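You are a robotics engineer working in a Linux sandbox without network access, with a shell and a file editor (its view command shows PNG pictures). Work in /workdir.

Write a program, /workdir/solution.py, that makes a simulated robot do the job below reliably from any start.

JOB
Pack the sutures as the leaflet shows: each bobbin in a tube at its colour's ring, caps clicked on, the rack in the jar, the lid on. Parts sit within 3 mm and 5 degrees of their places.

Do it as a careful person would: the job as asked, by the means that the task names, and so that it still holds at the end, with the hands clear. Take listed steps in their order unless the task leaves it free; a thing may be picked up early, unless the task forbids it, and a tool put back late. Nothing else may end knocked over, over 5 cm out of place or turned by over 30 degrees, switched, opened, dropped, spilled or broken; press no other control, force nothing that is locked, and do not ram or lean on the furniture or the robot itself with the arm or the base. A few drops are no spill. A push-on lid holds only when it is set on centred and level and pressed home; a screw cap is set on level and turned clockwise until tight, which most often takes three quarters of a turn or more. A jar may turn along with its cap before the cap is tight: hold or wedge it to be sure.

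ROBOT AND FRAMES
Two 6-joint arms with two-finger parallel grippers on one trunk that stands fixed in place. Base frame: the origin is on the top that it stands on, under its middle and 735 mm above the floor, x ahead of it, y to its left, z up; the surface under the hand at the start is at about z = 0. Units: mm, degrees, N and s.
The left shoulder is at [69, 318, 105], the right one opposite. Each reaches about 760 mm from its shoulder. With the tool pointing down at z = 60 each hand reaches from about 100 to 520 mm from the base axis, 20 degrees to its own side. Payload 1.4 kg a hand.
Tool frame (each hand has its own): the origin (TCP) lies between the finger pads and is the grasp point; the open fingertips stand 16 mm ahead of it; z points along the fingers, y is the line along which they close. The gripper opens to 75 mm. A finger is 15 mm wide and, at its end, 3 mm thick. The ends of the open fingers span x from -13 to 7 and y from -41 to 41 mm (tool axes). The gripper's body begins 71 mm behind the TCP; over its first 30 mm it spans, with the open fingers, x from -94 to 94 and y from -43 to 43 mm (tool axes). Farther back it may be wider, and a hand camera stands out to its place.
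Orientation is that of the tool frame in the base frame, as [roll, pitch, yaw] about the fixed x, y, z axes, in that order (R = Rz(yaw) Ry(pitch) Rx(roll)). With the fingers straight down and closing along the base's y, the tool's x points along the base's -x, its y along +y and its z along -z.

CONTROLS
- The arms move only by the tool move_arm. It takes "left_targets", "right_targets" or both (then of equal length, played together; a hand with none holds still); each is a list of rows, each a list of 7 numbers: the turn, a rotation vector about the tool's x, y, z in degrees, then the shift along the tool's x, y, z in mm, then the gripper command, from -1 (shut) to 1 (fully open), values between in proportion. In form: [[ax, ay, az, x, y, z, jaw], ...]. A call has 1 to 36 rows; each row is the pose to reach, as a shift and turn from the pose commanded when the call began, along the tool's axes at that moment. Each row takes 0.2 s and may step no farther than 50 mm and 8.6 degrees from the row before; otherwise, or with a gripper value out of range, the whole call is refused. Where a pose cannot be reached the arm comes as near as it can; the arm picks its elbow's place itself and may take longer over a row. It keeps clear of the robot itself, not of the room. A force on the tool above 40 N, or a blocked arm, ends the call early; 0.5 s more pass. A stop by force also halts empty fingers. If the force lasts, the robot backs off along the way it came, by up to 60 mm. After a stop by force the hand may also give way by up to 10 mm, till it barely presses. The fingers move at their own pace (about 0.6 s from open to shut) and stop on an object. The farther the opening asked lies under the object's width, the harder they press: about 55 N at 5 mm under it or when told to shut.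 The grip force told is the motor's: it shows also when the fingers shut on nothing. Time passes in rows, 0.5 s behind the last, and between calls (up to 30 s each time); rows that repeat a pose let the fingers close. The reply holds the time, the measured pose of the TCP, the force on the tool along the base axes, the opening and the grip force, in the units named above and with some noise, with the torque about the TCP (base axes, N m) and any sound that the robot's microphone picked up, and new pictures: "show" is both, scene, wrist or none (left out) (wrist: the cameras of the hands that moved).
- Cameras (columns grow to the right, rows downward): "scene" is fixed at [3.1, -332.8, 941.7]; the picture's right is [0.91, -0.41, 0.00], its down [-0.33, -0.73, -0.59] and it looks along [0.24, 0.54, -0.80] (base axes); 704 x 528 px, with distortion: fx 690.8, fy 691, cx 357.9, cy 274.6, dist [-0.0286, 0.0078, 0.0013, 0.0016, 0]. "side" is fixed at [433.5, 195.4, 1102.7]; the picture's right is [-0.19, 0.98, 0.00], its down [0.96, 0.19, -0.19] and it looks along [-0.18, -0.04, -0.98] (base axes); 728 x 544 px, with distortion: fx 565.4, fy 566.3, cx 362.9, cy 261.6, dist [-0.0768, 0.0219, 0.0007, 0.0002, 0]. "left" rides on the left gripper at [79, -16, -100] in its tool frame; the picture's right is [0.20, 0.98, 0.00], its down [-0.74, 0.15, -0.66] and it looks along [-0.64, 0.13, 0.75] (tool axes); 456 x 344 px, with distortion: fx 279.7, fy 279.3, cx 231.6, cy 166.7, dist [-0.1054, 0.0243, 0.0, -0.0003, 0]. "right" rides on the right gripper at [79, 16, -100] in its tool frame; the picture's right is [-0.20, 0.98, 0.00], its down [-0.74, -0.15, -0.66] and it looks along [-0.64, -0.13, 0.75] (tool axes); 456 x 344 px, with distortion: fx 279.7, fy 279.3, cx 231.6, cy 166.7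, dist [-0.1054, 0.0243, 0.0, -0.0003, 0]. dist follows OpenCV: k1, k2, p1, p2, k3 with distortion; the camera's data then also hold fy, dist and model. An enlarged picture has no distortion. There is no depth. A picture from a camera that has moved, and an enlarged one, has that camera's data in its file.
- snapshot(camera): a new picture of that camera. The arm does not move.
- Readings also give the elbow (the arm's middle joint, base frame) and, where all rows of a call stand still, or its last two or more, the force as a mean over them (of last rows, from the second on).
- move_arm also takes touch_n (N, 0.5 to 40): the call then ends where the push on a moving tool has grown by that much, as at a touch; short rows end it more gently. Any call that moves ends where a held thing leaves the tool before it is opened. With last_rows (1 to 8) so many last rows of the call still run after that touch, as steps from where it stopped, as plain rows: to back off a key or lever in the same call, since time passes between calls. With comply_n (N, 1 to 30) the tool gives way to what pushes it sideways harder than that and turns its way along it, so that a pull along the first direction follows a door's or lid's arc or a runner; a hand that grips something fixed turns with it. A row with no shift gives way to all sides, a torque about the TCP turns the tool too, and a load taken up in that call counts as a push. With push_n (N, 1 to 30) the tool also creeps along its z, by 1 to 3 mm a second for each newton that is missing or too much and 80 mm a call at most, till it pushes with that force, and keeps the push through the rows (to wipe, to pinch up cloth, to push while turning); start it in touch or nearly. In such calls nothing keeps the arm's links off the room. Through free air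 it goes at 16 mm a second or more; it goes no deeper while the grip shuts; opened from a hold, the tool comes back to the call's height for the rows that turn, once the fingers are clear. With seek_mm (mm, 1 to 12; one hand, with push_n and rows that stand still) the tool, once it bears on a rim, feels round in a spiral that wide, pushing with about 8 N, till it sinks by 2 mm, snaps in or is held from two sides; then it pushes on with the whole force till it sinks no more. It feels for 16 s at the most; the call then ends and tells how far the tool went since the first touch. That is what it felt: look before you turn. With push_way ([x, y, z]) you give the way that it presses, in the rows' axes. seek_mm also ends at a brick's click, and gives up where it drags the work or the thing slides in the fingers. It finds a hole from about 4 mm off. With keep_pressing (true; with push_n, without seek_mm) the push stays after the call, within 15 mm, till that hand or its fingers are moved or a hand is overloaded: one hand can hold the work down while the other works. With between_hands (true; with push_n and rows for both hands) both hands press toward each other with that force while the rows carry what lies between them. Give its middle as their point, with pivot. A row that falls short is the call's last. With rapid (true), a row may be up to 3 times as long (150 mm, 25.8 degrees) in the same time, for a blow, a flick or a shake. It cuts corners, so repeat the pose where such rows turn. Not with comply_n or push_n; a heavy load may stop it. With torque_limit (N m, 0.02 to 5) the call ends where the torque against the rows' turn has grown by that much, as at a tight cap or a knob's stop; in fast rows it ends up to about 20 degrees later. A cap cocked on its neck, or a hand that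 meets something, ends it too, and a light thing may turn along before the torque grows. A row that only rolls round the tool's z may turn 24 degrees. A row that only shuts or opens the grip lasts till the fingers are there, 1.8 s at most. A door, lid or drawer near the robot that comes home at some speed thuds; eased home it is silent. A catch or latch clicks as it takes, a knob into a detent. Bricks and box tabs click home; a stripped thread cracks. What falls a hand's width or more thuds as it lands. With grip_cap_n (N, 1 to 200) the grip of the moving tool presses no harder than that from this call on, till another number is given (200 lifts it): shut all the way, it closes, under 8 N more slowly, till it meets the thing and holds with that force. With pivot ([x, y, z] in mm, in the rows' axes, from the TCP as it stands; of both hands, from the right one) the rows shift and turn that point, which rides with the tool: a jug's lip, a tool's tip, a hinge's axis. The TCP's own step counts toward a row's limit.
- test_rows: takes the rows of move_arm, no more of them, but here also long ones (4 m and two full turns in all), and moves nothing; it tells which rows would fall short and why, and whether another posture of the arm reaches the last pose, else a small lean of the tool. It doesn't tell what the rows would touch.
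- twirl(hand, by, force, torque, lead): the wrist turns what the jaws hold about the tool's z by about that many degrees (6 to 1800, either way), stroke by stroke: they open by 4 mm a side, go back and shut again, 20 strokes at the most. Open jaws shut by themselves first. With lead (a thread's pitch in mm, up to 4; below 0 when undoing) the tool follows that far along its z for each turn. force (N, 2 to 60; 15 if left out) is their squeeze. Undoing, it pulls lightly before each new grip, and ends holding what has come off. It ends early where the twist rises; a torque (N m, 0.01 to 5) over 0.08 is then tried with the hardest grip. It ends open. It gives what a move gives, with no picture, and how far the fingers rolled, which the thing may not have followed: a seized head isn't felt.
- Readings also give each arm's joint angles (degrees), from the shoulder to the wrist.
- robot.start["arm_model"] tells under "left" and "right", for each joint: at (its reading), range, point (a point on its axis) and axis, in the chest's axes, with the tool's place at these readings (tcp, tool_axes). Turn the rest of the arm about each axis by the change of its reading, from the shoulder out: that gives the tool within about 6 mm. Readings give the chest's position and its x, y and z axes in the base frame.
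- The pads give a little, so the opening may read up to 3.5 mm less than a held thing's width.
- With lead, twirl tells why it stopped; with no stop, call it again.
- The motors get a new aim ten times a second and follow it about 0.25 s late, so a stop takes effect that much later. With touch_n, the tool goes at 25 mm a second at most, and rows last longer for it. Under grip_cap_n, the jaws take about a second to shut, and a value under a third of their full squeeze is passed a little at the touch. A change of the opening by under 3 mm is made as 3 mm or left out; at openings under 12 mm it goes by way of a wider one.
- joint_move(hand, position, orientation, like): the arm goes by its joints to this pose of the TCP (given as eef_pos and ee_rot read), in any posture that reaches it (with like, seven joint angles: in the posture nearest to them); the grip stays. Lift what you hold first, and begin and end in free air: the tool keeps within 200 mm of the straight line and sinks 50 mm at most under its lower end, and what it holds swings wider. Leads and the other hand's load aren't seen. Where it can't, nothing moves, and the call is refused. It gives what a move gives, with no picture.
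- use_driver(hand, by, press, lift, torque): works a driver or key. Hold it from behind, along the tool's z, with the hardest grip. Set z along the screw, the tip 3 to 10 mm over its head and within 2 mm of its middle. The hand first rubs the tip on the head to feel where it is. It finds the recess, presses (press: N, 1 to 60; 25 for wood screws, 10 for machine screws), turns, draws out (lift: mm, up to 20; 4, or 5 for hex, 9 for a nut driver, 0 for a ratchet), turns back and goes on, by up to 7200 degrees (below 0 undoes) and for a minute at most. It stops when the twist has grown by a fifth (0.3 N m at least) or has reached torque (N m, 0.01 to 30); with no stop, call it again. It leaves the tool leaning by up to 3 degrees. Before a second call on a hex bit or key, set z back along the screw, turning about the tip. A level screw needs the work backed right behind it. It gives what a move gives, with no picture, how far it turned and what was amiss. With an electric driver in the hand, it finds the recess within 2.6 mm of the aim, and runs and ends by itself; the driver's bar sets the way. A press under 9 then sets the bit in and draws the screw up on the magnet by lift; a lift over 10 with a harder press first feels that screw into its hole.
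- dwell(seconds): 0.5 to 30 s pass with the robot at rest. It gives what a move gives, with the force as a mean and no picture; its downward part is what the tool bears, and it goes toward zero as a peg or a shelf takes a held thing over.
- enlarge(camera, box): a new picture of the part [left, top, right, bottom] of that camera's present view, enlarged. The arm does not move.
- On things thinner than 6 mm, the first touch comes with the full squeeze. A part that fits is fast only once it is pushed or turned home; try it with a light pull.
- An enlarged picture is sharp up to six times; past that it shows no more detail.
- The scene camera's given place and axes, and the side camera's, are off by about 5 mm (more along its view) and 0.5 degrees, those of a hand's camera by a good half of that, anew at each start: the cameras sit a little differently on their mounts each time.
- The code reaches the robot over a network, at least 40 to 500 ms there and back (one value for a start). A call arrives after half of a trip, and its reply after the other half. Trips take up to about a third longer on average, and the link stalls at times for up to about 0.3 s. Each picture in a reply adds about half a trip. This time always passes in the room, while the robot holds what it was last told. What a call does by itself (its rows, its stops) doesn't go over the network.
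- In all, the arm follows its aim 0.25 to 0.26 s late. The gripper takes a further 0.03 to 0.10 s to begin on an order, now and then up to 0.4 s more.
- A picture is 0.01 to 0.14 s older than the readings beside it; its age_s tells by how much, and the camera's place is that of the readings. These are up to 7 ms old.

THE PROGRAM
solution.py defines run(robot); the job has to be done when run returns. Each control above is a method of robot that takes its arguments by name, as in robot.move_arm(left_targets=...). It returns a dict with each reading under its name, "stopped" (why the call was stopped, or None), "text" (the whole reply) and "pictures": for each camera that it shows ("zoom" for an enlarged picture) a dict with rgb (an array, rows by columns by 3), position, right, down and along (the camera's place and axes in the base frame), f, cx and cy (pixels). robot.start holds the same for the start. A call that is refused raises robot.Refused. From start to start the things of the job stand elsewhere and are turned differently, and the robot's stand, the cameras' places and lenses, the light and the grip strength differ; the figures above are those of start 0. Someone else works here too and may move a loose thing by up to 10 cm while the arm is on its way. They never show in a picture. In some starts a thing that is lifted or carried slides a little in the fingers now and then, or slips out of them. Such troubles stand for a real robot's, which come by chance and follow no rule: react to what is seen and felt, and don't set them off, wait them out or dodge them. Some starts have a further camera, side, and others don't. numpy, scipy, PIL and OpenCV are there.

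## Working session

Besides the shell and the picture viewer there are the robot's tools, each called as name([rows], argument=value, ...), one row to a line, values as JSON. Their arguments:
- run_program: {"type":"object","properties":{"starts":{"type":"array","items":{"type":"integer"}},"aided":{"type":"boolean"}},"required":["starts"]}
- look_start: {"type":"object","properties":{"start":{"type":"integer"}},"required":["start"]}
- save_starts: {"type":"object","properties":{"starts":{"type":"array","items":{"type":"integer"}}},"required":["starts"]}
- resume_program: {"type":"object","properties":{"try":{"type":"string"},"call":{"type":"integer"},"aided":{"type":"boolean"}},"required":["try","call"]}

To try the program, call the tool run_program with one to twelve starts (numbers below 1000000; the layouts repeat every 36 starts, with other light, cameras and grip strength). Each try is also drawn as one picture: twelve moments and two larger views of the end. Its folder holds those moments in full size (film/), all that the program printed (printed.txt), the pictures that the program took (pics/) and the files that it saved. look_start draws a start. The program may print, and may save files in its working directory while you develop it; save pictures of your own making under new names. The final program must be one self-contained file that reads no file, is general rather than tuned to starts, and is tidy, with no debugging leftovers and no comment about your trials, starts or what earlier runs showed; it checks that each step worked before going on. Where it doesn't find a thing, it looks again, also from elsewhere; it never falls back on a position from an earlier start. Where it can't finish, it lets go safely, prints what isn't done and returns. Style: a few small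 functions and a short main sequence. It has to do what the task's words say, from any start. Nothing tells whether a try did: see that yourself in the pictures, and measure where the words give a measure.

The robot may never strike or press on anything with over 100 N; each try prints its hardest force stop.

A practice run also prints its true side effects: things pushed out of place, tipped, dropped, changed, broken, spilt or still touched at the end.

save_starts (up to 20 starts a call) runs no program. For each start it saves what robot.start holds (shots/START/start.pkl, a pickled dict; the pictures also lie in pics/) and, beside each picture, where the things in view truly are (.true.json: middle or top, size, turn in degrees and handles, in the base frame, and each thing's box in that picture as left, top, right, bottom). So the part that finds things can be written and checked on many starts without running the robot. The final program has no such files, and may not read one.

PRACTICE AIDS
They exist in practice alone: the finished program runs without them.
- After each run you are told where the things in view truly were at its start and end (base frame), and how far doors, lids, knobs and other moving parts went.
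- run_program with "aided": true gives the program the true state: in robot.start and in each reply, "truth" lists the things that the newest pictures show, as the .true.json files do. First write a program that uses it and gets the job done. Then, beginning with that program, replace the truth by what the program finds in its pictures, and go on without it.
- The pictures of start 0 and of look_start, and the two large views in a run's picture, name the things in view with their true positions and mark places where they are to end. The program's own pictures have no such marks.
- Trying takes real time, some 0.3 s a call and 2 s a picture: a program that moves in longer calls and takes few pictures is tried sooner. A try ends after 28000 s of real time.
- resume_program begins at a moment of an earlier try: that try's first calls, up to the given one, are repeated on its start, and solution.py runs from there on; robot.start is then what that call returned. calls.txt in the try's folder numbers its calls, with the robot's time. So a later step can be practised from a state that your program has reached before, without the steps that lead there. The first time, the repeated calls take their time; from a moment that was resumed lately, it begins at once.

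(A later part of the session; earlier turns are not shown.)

```bash
cd /workdir; wc -l src/*.py dev/*.py; cat src/a_base.py src/b_shapes.py
```

```text
   144 src/a_base.py
   171 src/b_shapes.py
   133 src/c_vision.py
   150 src/d_arm.py
    34 src/e_plan.py
   171 src/f_find.py
   229 src/g_handle.py
    74 src/h_job.py
    49 dev/d1.py
    17 dev/d2.py
    17 dev/d3.py
    62 dev/debug.py
    43 dev/exp_lib.py
    26 dev/f1.py
    38 dev/f2.py
    46 dev/f3.py
    80 dev/fitlib.py
    21 dev/g1.py
    24 dev/g2.py
    26 dev/g3.py
    33 dev/g4.py
    28 dev/g5.py
    26 dev/g6.py
    58 dev/g7.py
     7 dev/g8.py
    11 dev/g9.py
    58 dev/h1.py
    14 dev/h2.py
    17 dev/h3.py
    47 dev/kin.py
    18 dev/kin0.py
    28 dev/kin_part.py
     6 dev/lib.py
    17 dev/mont.py
    31 dev/p1.py
    14 dev/p2.py
    30 dev/p3.py
     8 dev/s1.py
    11 dev/s2.py
    21 dev/s3.py
     8 dev/s4.py
    17 dev/s5.py
     6 dev/s6.py
    26 dev/s7.py
    13 dev/t1.py
    11 dev/tr.py
    22 dev/v1.py
     7 dev/v2.py
    20 dev/x1.py
    11 dev/x2.py
    91 dev/x3.py
    35 dev/x4.py
  2305 total
"""Packs the sutures: tubes into the rack, bobbins by ring colour, caps on, rack into the jar, lid on.

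Lengths are in mm and angles in degrees. Poses are 4 x 4 matrices; points of the table plane and of
pictures are complex numbers.
"""
from contextlib import suppress
from dataclasses import dataclass, replace
from itertools import product
from operator import attrgetter, itemgetter

import cv2
import numpy as np
from numpy.linalg import inv, norm
from scipy.ndimage import maximum_filter
from scipy.optimize import least_squares, linear_sum_assignment
from scipy.spatial.transform import Rotation


class Trouble(Exception):
    """A step has not worked."""


class Missing(Trouble):
    """A thing is not where it was last seen."""

    def __init__(self, thing):
        super().__init__("the %s is not where it was" % thing.shape.name)
        self.thing = thing


# ---------------------------------------------------------------- geometry

def shift(x=0.0, y=0.0, z=0.0):
    pose = np.tile(np.eye(4), np.broadcast(x, y, z).shape + (1, 1))
    pose[..., 0, 3], pose[..., 1, 3], pose[..., 2, 3] = x, y, z
    return pose


def spin(axis, angle):
    i, j = (axis + 1) % 3, (axis + 2) % 3
    pose = np.tile(np.eye(4), np.shape(angle) + (1, 1))
    pose[..., i, i] = pose[..., j, j] = np.cos(np.radians(angle))
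    pose[..., j, i] = np.sin(np.radians(angle))
    pose[..., i, j] = -pose[..., j, i]
    return pose


def to_pose(motion):
    """The pose of a shift and a rotation vector."""
    pose = shift(*motion[:3])
    pose[:3, :3] = cv2.Rodrigues(np.radians(motion[3:]))[0]
    return pose


def to_motion(pose):
    return np.concatenate([pose[..., :3, 3], Rotation.from_matrix(pose[..., :3, :3]).as_rotvec(degrees=True)], -1)


def displaced(pose, motion):
    """The pose shifted, and turned about its own origin, in the outer frame's axes."""
    origin = shift(*pose[:3, 3])
    return origin @ to_pose(motion) @ inv(origin) @ pose


def transform(pose, points):
    return points @ np.swapaxes(pose[..., :3, :3], -1, -2) + pose[..., None, :3, 3]


def polar(angle):
    return np.exp(1j * np.radians(angle))


def flat(pose):
    return pose[..., 0, 3] + 1j * pose[..., 1, 3]


def space(spots, z):
    return np.stack(np.broadcast_arrays(np.real(spots), np.imag(spots), z), -1)


def standing(spot, z=0.0, yaw=0.0):
    return shift(np.real(spot), np.imag(spot), z) @ spin(2, yaw)


def heading(pose):
    return np.angle(pose[..., 0, 0] + 1j * pose[..., 1, 0], deg=True)


def leaning(azimuth, tilt):
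    """A hand whose fingers point down and lean toward the azimuth, with its camera behind them."""
    return spin(2, azimuth) @ spin(1, 180 - np.asarray(tilt))


# ---------------------------------------------------------------- the arm's links

LINKS = ((2, (20, 0, 0)), (1, (0, 0, 264)), (1, (-60, 0, 245)), (1, (0, 0, 74)), (0, (0, 0, 0)), (2, (44, 0, 166.3)))
LOWEST = np.array([-140, -85, 24, -88, -88, -118])
HIGHEST = np.array([140, 115, 170, 88, 88, 118])
HOME = np.array([0, 25, 80, 75, 0, 0])


def forward(joints):
    pose = np.eye(4)
    for (axis, link), angle in zip(LINKS, np.moveaxis(joints, -1, 0)):
        pose = pose @ spin(axis, angle) @ shift(*link)
    return pose


def inverse(pose):
    """The joint angles for a tool pose; beyond reach the elbow comes out straight."""
    wrist = pose[..., :3, 3] - pose[..., :3, :3] @ LINKS[5][1]
    swing = np.degrees(np.arctan2(wrist[..., 1], wrist[..., 0]))
    hand = spin(2, -swing) @ pose
    pitch = np.arctan2(-hand[..., 0, 2], -hand[..., 2, 2]) + np.pi
    line = wrist[..., 2] + 1j * (np.hypot(wrist[..., 0], wrist[..., 1]) - 20) - 74 * np.exp(1j * pitch)
    upper, fore = 264, 245 - 60j
    bend = np.arccos(np.clip((abs(line) ** 2 - upper ** 2 - abs(fore) ** 2) / (2 * upper * abs(fore)), -1, 1))
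    shoulder = np.angle(line / (upper + abs(fore) * np.exp(1j * bend)))
    elbow = bend - np.angle(fore)
    return np.degrees(np.stack([np.radians(swing), shoulder, elbow, pitch - shoulder - elbow,
                                np.arcsin(np.clip(-hand[..., 1, 2], -1, 1)),
                                np.arctan2(hand[..., 1, 0], hand[..., 1, 1])], -1))


def hand_spheres(opening):
    """Spheres (x, y, z, radius) in the tool frame that outline the fingers, the hand and its camera."""
    z = np.r_[16:-56:-4.0]
    back = np.interp(-z, [-16, 40, 53], [-5, -55, -88])
    thickness = np.interp(-z, [-16, 10, 50], [3, 7, 27])
    fingers = [np.c_[x + 0 * z, side * (opening / 2 + out) + 0 * z, z, 0 * z]
               for x in np.linspace(7, back, 5) for side in (1, -1) for out in (0, thickness)]
    body = [(x, y, -82, 22) for x in (0, -38, -75) for y in (-30, 30)] + [(-44, 0, z, 42) for z in (-120, -170)]
    return np.vstack(fingers + body + [(20, 0, -115, 16), (50, 0, -112, 20), (82, 8, -104, 24), (82, -8, -104, 24)])


def clearance(points, radii, posts):
    """How far groups of spheres stay from upright cylinders (spot, radius, top)."""
    spots, heights = points[..., 0] + 1j * points[..., 1], points[..., 2]
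    least = np.full(spots.shape, 1e3)
    for spot, radius, top in posts:
        least = np.minimum(least, np.maximum(abs(spots - spot) - radius.real, heights - top.real))
    return (least - radii).min(-1)


# ---------------------------------------------------------------- the things

WHOLE, NEAR, FAR = (-180, 180), (-80, 80), (100, 260)
HOLES = 31.5 * polar(60 * np.arange(6))
ROW = 40 * (np.arange(6) - 2.5) + 0j
GRID = 52 * np.add.outer([-1, 0, 1], [-0.5j, 0.5j]).ravel()


@dataclass(frozen=True, eq=False)
class Shape:
    """A thing's form, described from the middle of its foot."""
    name: str
    posts: tuple            # upright cylinders (spot, radius, top) that hold all of it
    rings: tuple = ()       # circular edges: (spot, radius, height, arc as seen from the camera)
    walls: tuple = ()       # round walls: (radius, from height, to height)
    width: float = 0.0      # between the fingers
    grip: float = 0.0       # height at which it is pinched
    lines: tuple = ()       # straight edges: (from, to, number of points)
    hidden: float = 0.0     # height up to which a holder hides it
    hides: float = -np.inf  # height up to which it hides what it holds

    @property
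    def top(self):
        return max([top for _, _, top in self.posts] + [z for _, _, z, _ in self.rings])

    @property
    def span(self):
        return max(abs(spot) + radius for spot, radius, _ in self.posts)

    def outline(self, eye):
        """Points on the edges that an eye at this place sees, and the edges' directions."""
        view = complex(eye[0], eye[1])
        points, directions = [], []
        for spot, radius, z, (first, last) in self.rings:
            count = int(np.clip(radius * 4, 24, 90) * (last - first) / 360)
            around = polar(np.angle(view - spot, deg=True) + np.linspace(first, last, count))
            points.append(space(spot + radius * around, z))
            directions.append(space(1j * around, 0))
        for radius, low, high in self.walls:
            z = np.linspace(low, high, int(np.clip((high - low) / 1.5, 4, 30)))
            z = z[z > self.hidden]
            for side in (1, -1):
                angle = np.angle(view) + side * np.arccos(min(1, radius / abs(view)))
                points.append(space(radius * np.exp(1j * angle), z))
                directions.append(space(0 * z, 1))
        for first, last, count in self.lines:
            points.append(np.linspace(first, last, count))
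            directions.append(np.tile(np.subtract(last, first) / norm(np.subtract(last, first)), (count, 1)))
        points, directions = np.vstack(points), np.vstack(directions)
        return points[points[:, 2] >= self.hidden], directions[points[:, 2] >= self.hidden]


def rings_at(spots, rings):
    return tuple((spot, *ring[1:]) for spot in spots for ring in rings)


def block(name, top, bore):
    return Shape(name, tuple((spot, 31, top) for spot in ROW), rings_at(ROW, [(0, bore, top, WHOLE)]), hides=top,
                 lines=[((-118, side, top), (118, side, top), 60) for side in (-22.5, 22.5)]
                 + [((end, -20, top), (end, 20, top), 12) for end in (-120, 120)])


TUBE = Shape("tube", ((0, 8.5, 72),),
             ((0, 8.6, 72, WHOLE), (0, 6.7, 72, WHOLE), (0, 8.4, 1, NEAR), (0, 6.6, 3.5, WHOLE)),
             ((8.4, 3, 70), (6.6, 6, 66)), 17, 61)
BOBBIN = Shape("bobbin", ((0, 6, 60),), ((0, 4.6, 60, WHOLE), (0, 6, 58.5, WHOLE), (0, 6, 1.2, NEAR)),
               ((6, 2, 7), (5.67, 11, 48), (6, 52, 57)), 12, 50)
CAP = Shape("cap", ((0, 11.2, 16),), ((0, 10.3, 16, WHOLE), (0, 11.25, 14.85, WHOLE), (0, 11.2, 0, NEAR)),
            ((11.2, 1, 12),), 22.4, 11.5)
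RING = Shape("ring", (), ((0, 14.55, 40, WHOLE), (0, 10.4, 40, WHOLE)), hides=40)
KNOB = ((0, 6, 118, WHOLE), (0, 8, 115.9, WHOLE), (0, 8, 100, NEAR))
RACK = Shape("rack", ((0, 47, 40), (0, 8, 118)), rings_at(HOLES, RING.rings) + KNOB + ((0, 47, 40, WHOLE),),
             ((8, 102, 115), (3.95, 45, 90)), 16, 109)
FULL_RACK = replace(RACK, name="full rack", walls=((8, 102, 115), (3.95, 80, 96)),
                    rings=rings_at(HOLES, [(0, 10.3, 82, WHOLE), (0, 14.55, 40, NEAR)]) + 2 * KNOB + ((0, 47, 40, NEAR),))
LID = Shape("lid", ((0, 55, 11), (0, 11, 38)), ((0, 55, 11, WHOLE), (0, 8, 38, WHOLE)), ((11, 23, 34),), 22, 28)
JAR = Shape("jar", tuple((54 * polar(angle), 4, 134) for angle in range(0, 360, 8)),
            ((0, 53.3, 134, WHOLE), (0, 50.7, 134, WHOLE), (0, 50.7, 3.5, WHOLE)),
            ((53.3, 10, 125), (50.7, 10, 125)), 2.6, 124)
TUBE_BLOCK, BOBBIN_BLOCK = block("block of tubes", 28, 9.6), block("block of bobbins", 26, 7.1)
TRAY = Shape("tray of caps", tuple((1.15 * spot, 42, 4) for spot in GRID))
SPOT = Shape("spot", ())
FINGERS = Shape("open fingers", (), hidden=-np.inf, lines=[
    (np.multiply(first, [1, side, 1]), np.multiply(last, [1, side, 1]), count) for side in (1, -1)
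    for first, last, count in (((6.2, 40.67, 13), (6.2, 43.7, -4), 12), ((6.35, 44.45, -10), (6.3, 49.25, -22), 10),
                               ((-8, 37.2, 11.5), (-28.3, 38, -11), 14), ((6.9, 38.5, 14.4), (6.9, 39.7, 14.4), 3))])


@dataclass(frozen=True)
class Sign:
    """How a thing is known from afar: by a mark in each of its slots."""
    mark: Shape
    z: float
    slots: np.ndarray
    period: float           # of its symmetry
    least: float            # match that shows it to be there


MIDDLE = np.zeros(1)
SIGNS = {
    RACK: Sign(RING, 0, HOLES, 60, 0.5),
    BOBBIN_BLOCK: Sign(replace(BOBBIN, rings=((0, 6, 58.5, FAR), (0, 7, 21, NEAR)), hidden=20), 5, ROW, 180, 0.6),
    TRAY: Sign(CAP, 4, GRID, 180, 0.45),
    FULL_RACK: Sign(replace(CAP, rings=CAP.rings[1:2], walls=()), 66, HOLES, 60, 0.45),
    CAP: Sign(CAP, 2, MIDDLE, 1, 0.5),
    LID: Sign(LID, 0, MIDDLE, 1, 0.5),
    TUBE_BLOCK: Sign(replace(TUBE, rings=((0, 8.5, 72, WHOLE), (0, 9.6, 23, WHOLE)), walls=((8.4, 35, 70),)), 5, ROW, 180, 0.45),
    JAR: Sign(JAR, 0, MIDDLE, 1, 0.35),
}


class Thing:
    """A shape at a place. It moves with what it is on: the table, another thing or a hand."""

    def __init__(self, shape, on, local):
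        self.shape, self.on, self.local, self.colour = shape, on, local, None

    @property
    def pose(self):
        return self.on.pose @ self.local

    @pose.setter
    def pose(self, pose):
        self.local = inv(self.on.pose) @ pose

    @property
    def holders(self):
        """What it is on, and what that is on, down to the table or the hand."""
        return [self.on] + self.on.holders if isinstance(self.on, Thing) else []

    @property
    def root(self):
        return [self, *self.holders][-1]

    @property
    def showing(self):
        """Its shape without what its holders hide."""
        sunk = [holder.shape.hides - (inv(holder.pose) @ self.pose)[2, 3] for holder in self.holders]
        return replace(self.shape, hidden=max([0, *sunk]))

    def at(self, z):
        return (self.pose @ shift(z=z))[:3, 3]

    def put_on(self, on):
        self.local, self.on = inv(on.pose) @ self.pose, on


class Table:
    """All that is known to stand on the table."""
    pose = np.eye(4)

    def __init__(self):
        self.things = []

    def add(self, shape, on, local):
        self.things.append(Thing(shape, on, local))
        return self.things[-1]

    def all(self, shape, on=None):
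        return [thing for thing in self.things if thing.shape is shape and on in (None, thing.on)]

    def posts(self, without=None):
        posts = [(0, 1e4, 0), (0, 60, 900)]     # the table top and the robot's trunk
        for thing in self.things:
            if without not in (thing, *thing.holders):
                pose = thing.pose
                posts += [(flat(pose @ standing(spot)), radius, pose[2, 3] + top)
                          for spot, radius, top in thing.shape.posts]
        return np.array(posts)
```

```bash
cd /workdir; cat src/c_vision.py src/d_arm.py
```

```text
# ---------------------------------------------------------------- seeing

def camera_pose(shot):
    pose = shift(*shot["position"])
    pose[:3, :3] = Rotation.from_matrix(np.array([shot["right"], shot["down"], shot["along"]]).T).as_matrix()
    return pose


def sample(image, at, border=cv2.BORDER_REPLICATE):
    return cv2.remap(image, np.float32(at.real), np.float32(at.imag), cv2.INTER_LINEAR, borderMode=border)


class Picture:
    """An enlarged picture, which has no distortion, and the pose of its camera."""

    def __init__(self, shot, camera):
        self.shot, self.camera = shot, camera
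        self.image = cv2.GaussianBlur(np.sqrt(128 * shot["rgb"].astype(np.float32)), (0, 0), 0.7)
        self.grain = max(0.3, 1.3 * np.median(norm(self.image[2::8, ::4] - self.image[:-2:8, ::4], axis=2)))
        tensor = ((cv2.Sobel(self.image, -1, 1, 0) + 1j * cv2.Sobel(self.image, -1, 0, 1)) ** 2).sum(2) / 64
        self.normals = np.dstack([tensor.real, tensor.imag]) / (abs(tensor) + self.grain ** 2)[..., None]

    def project(self, points):
        x, y, z = np.moveaxis((points - self.camera[:3, 3]) @ self.camera[:3, :3], -1, 0)
        return (x + 1j * y) / np.maximum(z, 1) * self.shot["f"] + complex(self.shot["cx"], self.shot["cy"])

    def shows(self, at, margin=2):
        height, width = self.image.shape[:2]
        return (at.real > margin) & (at.imag > margin) & (at.real < width - margin) & (at.imag < height - margin)

    def pixel(self, pose):
        """The width of a pixel at this pose."""
        return norm((pose - self.camera)[:3, 3]) / self.shot["f"]

    def trace(self, shape, pose):
        """The shape's outline, where it lies in the picture, and its normals there."""
        points, directions = shape.outline((inv(pose) @ self.camera)[:3, 3])
        at, beside = (self.project(transform(pose, points + step * directions)) for step in (0, 0.1))
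        return points, at, 1j * np.exp(1j * np.angle(beside - at))

    def match(self, shape, pose, shifts):
        """How well the outline runs along edges (up to 1), for each shift in the pose's own axes."""
        points, _, normal = self.trace(shape, pose)
        seen = sample(self.normals, self.project(transform(pose, points + shifts[:, None])), cv2.BORDER_CONSTANT)
        return (seen[..., 0] @ (normal ** 2).real + seen[..., 1] @ (normal ** 2).imag) / len(points)

    def edges(self, at, normal, reach):
        """Offsets along each normal, and for each how surely an edge lies there (0 to 1)."""
        offsets = np.arange(-reach - 1.5, reach + 1.6, 0.5)
        level = sum(sample(self.image, at[:, None] + normal[:, None] * (offsets + 1j * aside)) for aside in range(-2, 3))
        slope = norm(level[:, 4:] - level[:, :-4], axis=2) / 5
        middle = slope[:, 1:-1]
        peaks = (middle >= slope[:, :-2]) & (middle > slope[:, 2:]) & self.shows(at)[:, None]
        return offsets[3:-3], peaks * middle ** 4 / (middle ** 4 + (2.5 * self.grain) ** 4)

    def colour(self, points):
        return np.median(sample(self.image, self.project(points)[None])[0], axis=0)

    def fit(self, shape, start, spread, pivot=np.eye(4), widths=(3, 2, 1.5, 1, 1)):
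        """Move a pose till the shape's outline lies on edges. Returns it with the share of outline found.

        The spread tells how far it may be off along, and turned about, the axes of a pivot that rides on it.
        """
        def moved(motion):
            return start @ pivot @ to_pose(motion) @ inv(pivot)

        motion, prior = np.zeros(6), np.diag(1 / np.square(spread))
        for width in widths:
            points, at, normal = self.trace(shape, moved(motion))
            nearby = np.array([moved(motion + step) for step in 0.01 * np.eye(6)])
            slopes = ((self.project(transform(nearby, points)) - at) / normal).real.T / 0.01
            offsets, sureness = self.edges(at, normal, round(3 * width))
            step = np.zeros(6)
            for _ in range(5):
                share = sureness * np.exp(-0.5 * ((offsets - (slopes @ step)[:, None]) / width) ** 2)
                total = share.sum(1) + 1e-9
                weighted = slopes.T * total / (total + 0.3) / (2 * width) ** 2
                step = np.linalg.solve(weighted @ slopes + prior, weighted @ (share @ offsets / total) - prior @ motion)
            motion += step
        return moved(motion), share.max(1).sum() / max(self.shows(at).sum(), 0.3 * len(at))

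    def locate(self, shape, guess, reach, spread):
        """Fit a shape that stands up to reach beside the guess."""
        step = max(1.5 * self.pixel(guess), reach / 50)
        shifts = space(square(0, reach, step).ravel(), 0)
        return self.fit(shape, guess @ shift(*shifts[self.match(shape, guess, shifts).argmax()]), spread)


def square(middle, half, step):
    line = step * np.arange(-(half // step), half // step + 1)
    return middle + line + 1j * line[:, None]


def score_map(pictures, shape, z, grid, size=40):
    """The best match that any picture gives for the shape standing at each spot of the grid."""
    score = np.zeros(grid.shape, np.float32)
    for row, column in product(range(0, len(grid), size), repeat=2):
        patch = np.s_[row:row + size, column:column + size]
        middle, spots = grid[patch].mean(), grid[patch]
        for picture in pictures:
            if picture.shows(picture.project(space(spots[::13, ::13], z + shape.top / 2))).any():
                found = picture.match(shape, standing(middle, z), space(spots.ravel() - middle, 0))
                score[patch] = np.maximum(score[patch], found.reshape(spots.shape))
    return score


def pattern_map(score, step, slots, period):
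    """For each spot, the best mean score over a turned pattern of slots, and that turn."""
    span = max(abs(slots).max(), 1)
    pad, size = int(span / step) + 2, len(score)
    padded = np.pad(maximum_filter(score, 2), pad)
    best, yaws = np.zeros_like(score), np.zeros_like(score)
    for yaw in np.arange(0, period, 57 * step / span):
        corners = np.round(slots * polar(yaw) / step + 0.5 + 0.5j) + pad * (1 + 1j)
        mean = sum(padded[int(at.imag):, int(at.real):][:size, :size] for at in corners) / len(slots)
        yaws[mean > best] = yaw
        best = np.maximum(best, mean)
    return best, yaws


def sightings(pictures, shape, grid, taken=()):
    """The likeliest places of a thing, best first, as (match, pose); taken cylinders are left out."""
    sign, step = SIGNS[shape], abs(grid[0, 1] - grid[0, 0])
    score = score_map(pictures, sign.mark, sign.z, grid)
    for spot, radius, _ in taken:
        score[abs(grid - spot) < radius.real] = 0
    score, yaws = pattern_map(score, step, sign.slots, sign.period)
    for _ in range(4):
        best = score.argmax()
        yield score.flat[best], standing(grid.flat[best], 0, yaws.flat[best])
        score[abs(grid - grid.flat[best]) < 60] = 0


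# ---------------------------------------------------------------- moving

OPEN = 75.0
FREE_FORCE = 5.0        # what the joints' friction may show as a force in free air
SAFE_HEIGHT = 155.0     # over everything on the table
ERROR_SPREAD = np.array([0.7, 0.5, 0.5, 3, 2, 2.5] + [2, 2, 1, 0.15, 0.4, 0.01] + [0.7, 0.4, 0.7, 0.35, 0.35, 0.35])


def enlarge(robot, camera, target=None, half=0.0, pose=None):
    """An undistorted picture of the whole view, or of what lies within half of a target."""
    lens = robot.start["pictures"][camera]
    size = np.array(lens["rgb"].shape[1::-1])
    box = np.r_[0, 0, size]
    if target is not None:
        local = inv(pose) @ np.r_[target, 1]
        ray = local[:2] / max(local[2], 1)
        middle = lens["f"] * ray * (1 + lens["dist"][0] * min(1, ray @ ray)) + [lens["cx"], lens["cy"]]
        extent = size * np.clip(lens["f"] * half / max(local[2], 1) / size[1], 1 / 12, 1 / 2)
        middle = np.clip(middle, extent, size - extent)
        box = np.r_[middle - extent, middle + extent]
    return robot.enlarge(camera=camera, box=[float(edge) for edge in box])["pictures"]["zoom"]


class Arm:
    """One arm, commanded in true poses: a model of its joint and camera errors corrects the readings."""

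    def __init__(self, robot, hand):
        self.robot, self.hand = robot, hand
        self.side = 1 if hand == "left" else -1
        self.base = shift(60, 300 * self.side, 105)
        self.jaw, self.load, self.heard = OPEN, None, ""
        self.read(robot.start)
        self.aim = self.reading
        self.told_mount = inv(self.reading) @ camera_pose(robot.start["pictures"][hand])
        self.finger_mount = self.told_mount
        self.assume(np.zeros(len(ERROR_SPREAD)))

    def assume(self, errors):
        """Take these joint offsets, this error of the base (as seen at home) and this of the camera."""
        self.offsets = errors[:6]
        told, true = (shift(*forward(HOME + offsets)[:3, 3]) for offsets in (0, self.offsets))
        self.frame = self.base @ told @ to_pose(errors[6:12] + [0, 0, 0, 0, -0.7, 0]) @ inv(true)
        self.mount = to_pose(errors[12:]) @ self.finger_mount

    def read(self, reply):
        self.reading = shift(*reply[self.hand + "_eef_pos"])
        self.reading[:3, :3] = Rotation.from_euler("xyz", reply[self.hand + "_ee_rot"], degrees=True).as_matrix()
        self.opening = reply[self.hand + "_opening"]
        self.force = np.array(reply[self.hand + "_force"])
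        self.heard += reply.get("heard") or ""

    def true(self, reading):
        return self.frame @ forward(inverse(inv(self.base) @ reading) + self.offsets)

    @property
    def pose(self):
        return self.true(self.reading)

    @property
    def ceiling(self):
        """The height of the tool at which it and its load pass over everything."""
        return SAFE_HEIGHT + 11 + (self.load.shape.grip if self.load else 5)

    @property
    def tilt(self):
        """The hand's tilt at which its load stands upright."""
        return np.degrees(np.arctan2(-self.load.local[0, 2], -self.load.local[2, 2]))

    def joints(self, poses):
        return inverse(inv(self.frame) @ poses) - self.offsets

    def leeway(self, poses):
        """How far the joints stay from their limits."""
        joints = self.joints(poses)
        return np.minimum(joints - LOWEST, HIGHEST - joints).min(-1)

    def elbow_room(self, poses):
        """How far the camera, the hand and the fingertips stay from the arm's own foot and upper arm."""
        spheres = np.array([(79, -20 * self.side, -123, 23), (-15, 25, -59, 46), (-15, -25, -59, 46), (0, 0, 0, 15)])
        swing, shoulder = np.moveaxis(self.joints(poses), -1, 0)[:2]
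        gaps = []
        for link, low, high, radius in ((self.frame, -105, 26, 45),
                                        (self.frame @ spin(2, swing) @ shift(20) @ spin(1, shoulder), 0, 264, 42)):
            points = transform(inv(link) @ poses, spheres[:, :3])
            gaps.append(norm(points - space(0, np.clip(points[..., 2], low, high)), axis=-1) - radius - spheres[:, 3])
        return np.minimum(*gaps).min(-1)

    def look(self, target=None, half=0.0):
        shot = enlarge(self.robot, self.hand, target, half, self.pose @ self.mount)
        self.reading = camera_pose(shot) @ inv(self.told_mount)
        return Picture(shot, self.pose @ self.mount)

    def line(self, start, end, count=30):
        motion = to_motion(inv(start) @ end)
        poses = np.array([start @ to_pose(share * motion) for share in np.linspace(0, 1, count)])
        return np.clip(self.joints(poses), LOWEST + 1, HIGHEST - 1)

    def play(self, legs, step, **options):
        """Follow legs of joint angles, resting after each."""
        poses = []
        for leg in legs:
            leg = self.base @ forward(leg)
            motions = to_motion(inv(leg[:-1]) @ leg[1:])
            effort = np.r_[0, np.cumsum(np.maximum(norm(motions[:, :3], axis=1) / step, norm(motions[:, 3:], axis=1) / 7))]
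            for mark in np.linspace(0, effort[-1], int(effort[-1]) + 2)[1:]:
                i, share = divmod(min(np.interp(mark, effort, np.arange(len(leg))), len(motions) - 1e-6), 1)
                poses.append(leg[int(i)] @ to_pose(share * motions[int(i)]))
            poses.append(poses[-1])
        for first in range(0, len(poses), 36):
            self.follow(np.array(poses[first:first + 36]), **options)

    def follow(self, poses, **options):
        """Send one call of rows, and keep track of the pose that the motors aim at."""
        motions = to_motion(inv(self.aim) @ poses)
        rows = [[*motion[3:], *motion[:3], 2 * self.jaw / OPEN - 1] for motion in motions.tolist()]
        reply = self.robot.move_arm(**{self.hand + "_targets": rows}, **options)
        self.read(reply)
        if reply["stopped"]:
            self.aim = self.reading
            raise Trouble(reply["stopped"])
        lag = to_motion(inv(poses[-1]) @ self.reading)
        trust = 0 if norm(self.force) > FREE_FORCE else 1 if norm(lag[:3]) > 3 else 0.3
        self.aim = poses[-1] @ to_pose(trust * lag)

    def glide(self, goal, step=12, **options):
        self.play([self.line(self.true(self.aim), goal)], step, **options)

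    def settle(self, goal, tolerance=1.2):
        """Go straight to a pose, and again while the joints' friction leaves it short."""
        for _ in range(3):
            self.glide(goal)
            if norm((self.pose - goal)[:3, 3]) < tolerance or norm(self.force) > FREE_FORCE:
                break

    def travel(self, goal):
        """Go up, over and down."""
        up, down = (self.line(end, shift(z=max(0, self.ceiling - end[2, 3])) @ end) for end in (self.true(self.aim), goal))
        self.play([up, np.linspace(up[-1], down[-1], 40), down[::-1]], 30 if self.load else 40)

    def set_jaw(self, opening, **options):
        self.jaw = opening
        self.follow(self.aim[None], **options)

    def park(self):
        """Fold the arm up where it points, then swing it outward."""
        folded = [np.array([swing, -25, 110, 80, 0, 0]) for swing in (self.joints(self.pose)[0], 60 * self.side)]
        for joints in folded:
            self.travel(self.frame @ forward(joints + self.offsets))
```

```bash
cd /workdir; cat src/e_plan.py src/f_find.py
```

```text
# ---------------------------------------------------------------- choosing how to hold the hand

PINCH = shift(-1, 0, 11)        # between the pads, near their tips
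AZIMUTHS, TILTS = np.arange(-180, 180, 10), np.arange(-15, 61, 5)
HANDS = leaning(AZIMUTHS, TILTS[:, None]) @ inv(PINCH)


def strain(margin, scale):
    return np.where(margin > 0, np.exp(-np.maximum(margin, 0) / scale), np.inf)


def hand_room(poses, opening, posts):
    spheres = hand_spheres(opening)
    return clearance(transform(poses, spheres[:, :3]), spheres[:, 3], posts)


def hand_costs(arm, posts, pinch, rise, opening, watched):
    """A cost for each tilt and azimuth of a hand that rises from a pinch and sees a watched point."""
    poses = shift(*pinch) @ HANDS
    stroke = np.stack([poses, shift(z=rise) @ poses])
    aside = np.angle(polar(AZIMUTHS) / (flat(poses[0, 0]) - flat(arm.base)), deg=True)
    cost = (strain(arm.leeway(stroke).min(0) - 1.5, 4) + strain(arm.elbow_room(stroke).min(0), 10)
            + ((TILTS[:, None] - 20) / 50) ** 2 + (aside / 150) ** 2)
    able = cost < np.inf
    posts = posts[abs(posts[:, 0] - complex(*pinch[:2])) - posts[:, 1].real < 220]
    cost[able] += 3 * strain(hand_room(poses[able], opening, posts) - 1.5, 2)
    cameras = stroke[1][able] @ arm.mount
    sight = watched + (cameras[:, None, :3, 3] - watched) * np.linspace(0.05, 0.7, 30)[:, None]
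    screens = posts[posts[:, 2].real > watched[2] + 10] + [0, 9, 0]
    _, up, ahead = transform(inv(cameras), watched[None])[:, 0].T
    cost[able] += strain(clearance(sight, 0, screens) + 3, 3) + strain(up / ahead + 0.54, 0.03)
    return cost


# ---------------------------------------------------------------- finding the things

SMALL = (2, 2, 1, 0.5, 0.5, 1.5)


def viewpoints(arm, table, target, reach=260):
    """Poses well over the things, within reach of the arm's base, from which it sees a target; best first."""
    distances = np.arange(160, 800, 20)
    rays = [(0.55, -0.35, 1), (-0.55, -0.35, 1)] if arm.load else [(0, -0.3, 1)]
    aims = transform(arm.mount, np.multiply.outer(distances, rays))
    poses = shift(*target) @ leaning(AZIMUTHS, TILTS[:, None]) @ shift(*np.moveaxis(-aims, -1, 0))[:, :, None, None]
    out = flat(poses) - flat(arm.base)
    aside = abs(np.angle(out / (complex(*target[:2]) - flat(arm.base)), deg=True))
    good = (abs(poses[..., 2, 3] - 260) < 140) & (abs(out) < reach) & (out.real > 50) & (aside < 75)
    if arm.load:
        good &= (poses[..., 2, 3] > arm.ceiling) & (abs(TILTS[:, None] - arm.tilt) < (8 if arm.load.shape.span > 20 else 45))
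    good[good] = (arm.leeway(poses[good]) > 4) & (arm.elbow_room(poses[good]) > 15)
    good[good] = hand_room(poses[good], OPEN, table.posts(arm.load)) > 18
    if not good.any():
        raise Trouble("the %s hand has no view of that spot" % arm.hand)
    cost = abs(TILTS[:, None] - 10) + abs(distances[:, None, None, None] - 280) / 12 + aside / 4
    return poses[good][np.argsort(cost[good])]


def view(arm, table, target, half, reach=260):
    arm.travel(viewpoints(arm, table, target, reach)[0])
    return arm.look(target, half)


def tiles(arm, middle, radius):
    """Spots around an arm whose views together cover a circle."""
    rings = ((160, 40), (260, 33), (400, 25), (600, 18))
    spots = sorted(((bearing, out) for out, step in rings for bearing in np.linspace(-100, 100, 200 // step + 1)))
    spots = np.array([flat(arm.base) + out * polar(bearing) for bearing, out in spots])
    return spots[abs(spots - middle) < radius + 60]


def sweep(arm, table, middle, radius):
    pictures = []
    for spot in tiles(arm, middle, radius):
        with suppress(Trouble):
            pictures.append(view(arm, table, space(spot, 40), 160))
    return pictures


def find(arm, table, shape, pictures, grid, itself=None):
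    """The pose of the likeliest thing of this shape in the pictures that a second look bears out."""
    sign, taken = SIGNS[shape], table.posts(itself)[1:]
    for _, guess in sightings(pictures, shape, grid, taken):
        with suppress(Trouble):
            closer = [view(arm, table, space(flat(guess @ standing(spot)), sign.mark.top / 2), 110)
                      for spot in sign.slots[len(sign.slots) // 6::3]]
            match, pose = next(sightings(closer, shape, square(flat(guess), shape.span + 30, 1.0), taken))
            if shape.lines:
                match = (match + max(picture.locate(shape, pose, 4, SMALL)[1] for picture in closer)) / 2
            if match > sign.least:
                return pose
    raise Trouble("the %s is not to be seen" % shape.name)


def fit_fingers(arm):
    """Find where the hand's camera sits, from its view of the open fingers."""
    arm.set_jaw(OPEN)
    picture = Picture(enlarge(arm.robot, arm.hand), arm.told_mount)
    shifts = np.array(list(product(np.arange(-10, 10.1, 0.8), repeat=3)))
    start = shift(*shifts[picture.match(FINGERS, np.eye(4), shifts).argmax()])
    fingers, _ = picture.fit(FINGERS, start, [3, 3, 3, 0.01, 0.01, 0.01])
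    arm.finger_mount = inv(fingers) @ arm.told_mount
    arm.assume(np.zeros(len(ERROR_SPREAD)))


def sight_rack(arm, spot, half):
    """The rack's pose in the frame of a camera that may be some degrees off its reading."""
    picture = arm.look(space(spot, 40), half)
    grid, camera, guesses = square(spot, half, 2.0), picture.camera, []
    for lean in product((-6, -3, 0, 3, 6), repeat=2):
        picture.camera = displaced(camera, [0, 0, 0, *lean, 0])
        match, pose = next(sightings([picture], RACK, grid))
        guesses.append((match, inv(picture.camera) @ pose))
    picture.camera = np.eye(4)
    pose, share = picture.fit(RACK, max(guesses, key=itemgetter(0))[1], [9, 9, 9, 3, 3, 3], shift(z=40), (5, 4, 3, 2, 1.5, 1, 1))
    if share < 0.55:
        raise Trouble("the rack is not to be seen")
    return pose


def solve_errors(arm, views):
    """Fit the arm's errors to its views of the rack. Returns the rack's pose and the worst misfit."""
    def racks():
        return np.array([arm.true(reading) @ arm.mount @ seen for reading, seen in views]) @ shift(z=40)

    def misfit(unknowns):
        arm.assume(unknowns[3:] * ERROR_SPREAD)
        off = to_motion(inv(standing(complex(*unknowns[:2]), 40, unknowns[2])) @ racks())
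        off[:, 5] = (off[:, 5] + 30) % 60 - 30
        return np.r_[(off / np.repeat([0.6, 0.12], 3)).ravel(), unknowns[3:]]

    first = racks()[0]
    start = np.r_[first[:2, 3], heading(first), 0 * ERROR_SPREAD]
    best = least_squares(misfit, start).x
    return standing(complex(*best[:2]), 0, best[2]), abs(misfit(best)).max()


def calibrate(arm, table, rack):
    """Learn the arm's errors, and the rack's pose, from views of the rack."""
    views, visited = [], []
    for _ in range(16):
        spot = flat(rack.pose)
        reach = np.clip(abs(spot - flat(arm.base)), 260, 380) if views else 260
        poses = viewpoints(arm, table, space(spot, 40), reach)
        poses = poses[:2 * len(poses) // 3 + 1]
        joints = arm.joints(poses)
        novelty = np.min([norm(joints - other, axis=1) for other in visited or [joints]], axis=0)
        arm.travel(poses[novelty.argmax()])
        visited.append(joints[novelty.argmax()])
        seen = sight_rack(arm, spot, 75 if len(views) > 1 else 120)
        views.append((arm.reading, seen))
        rack.pose, worst = solve_errors(arm, views)
        if len(views) == 8:
            return


def rack_guesses(robot, arms):
    """Where the rack may be: as the fixed cameras see it, then all around the arms."""
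    for camera in sorted({"scene", "side"} & set(robot.start["pictures"]), reverse=True):
        shot = enlarge(robot, camera)
        match, pose = next(sightings([Picture(shot, camera_pose(shot))], RACK, square(400, 600, 2.0)))
        if match > 0.4:
            yield flat(pose)
    for arm in arms:
        yield from tiles(arm, flat(arm.base) + 200, 250)


def nearest(arms, spot):
    return min(arms, key=lambda arm: abs(flat(arm.base) - spot))


def survey(robot, arms, table):
    for arm in arms:
        fit_fingers(arm)
        arm.park()
    rack = table.add(RACK, table, np.eye(4))
    for spot in rack_guesses(robot, arms):
        arm, rack.pose = nearest(arms, spot), standing(spot)
        with suppress(Trouble):
            calibrate(arm, table, rack)
            break
        arm.park()
    else:
        raise Trouble("the rack is not to be seen")
    pictures = sweep(arm, table, flat(rack.pose), 430)
    for shape, part in ((BOBBIN_BLOCK, BOBBIN), (TRAY, CAP), (LID, None), (TUBE_BLOCK, TUBE), (JAR, None)):
        thing = table.add(shape, table, find(arm, table, shape, pictures, square(flat(rack.pose), 540, 1.5)))
        for spot in SIGNS[shape].slots if part else ():
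            table.add(part, thing, standing(spot, SIGNS[shape].z))
    return arm


def look_again(arm, table, thing):
    """Find a thing that has been moved: first near where it was, then all around."""
    spot, period = flat(thing.pose), SIGNS[thing.shape].period
    for radius in (0, 150, 450):
        with suppress(Trouble):
            pictures = sweep(arm, table, spot, radius) if radius else [view(arm, table, thing.at(30), 300)]
            pose = find(arm, table, thing.shape, pictures, square(spot, radius + 150 + thing.shape.span, 1.5), thing)
            turn = (heading(pose) - heading(thing.pose) + period / 2) % period - period / 2
            thing.pose = standing(flat(pose), thing.pose[2, 3], heading(thing.pose) + turn)
            return
    raise Trouble("the %s is not to be seen" % thing.shape.name)
```

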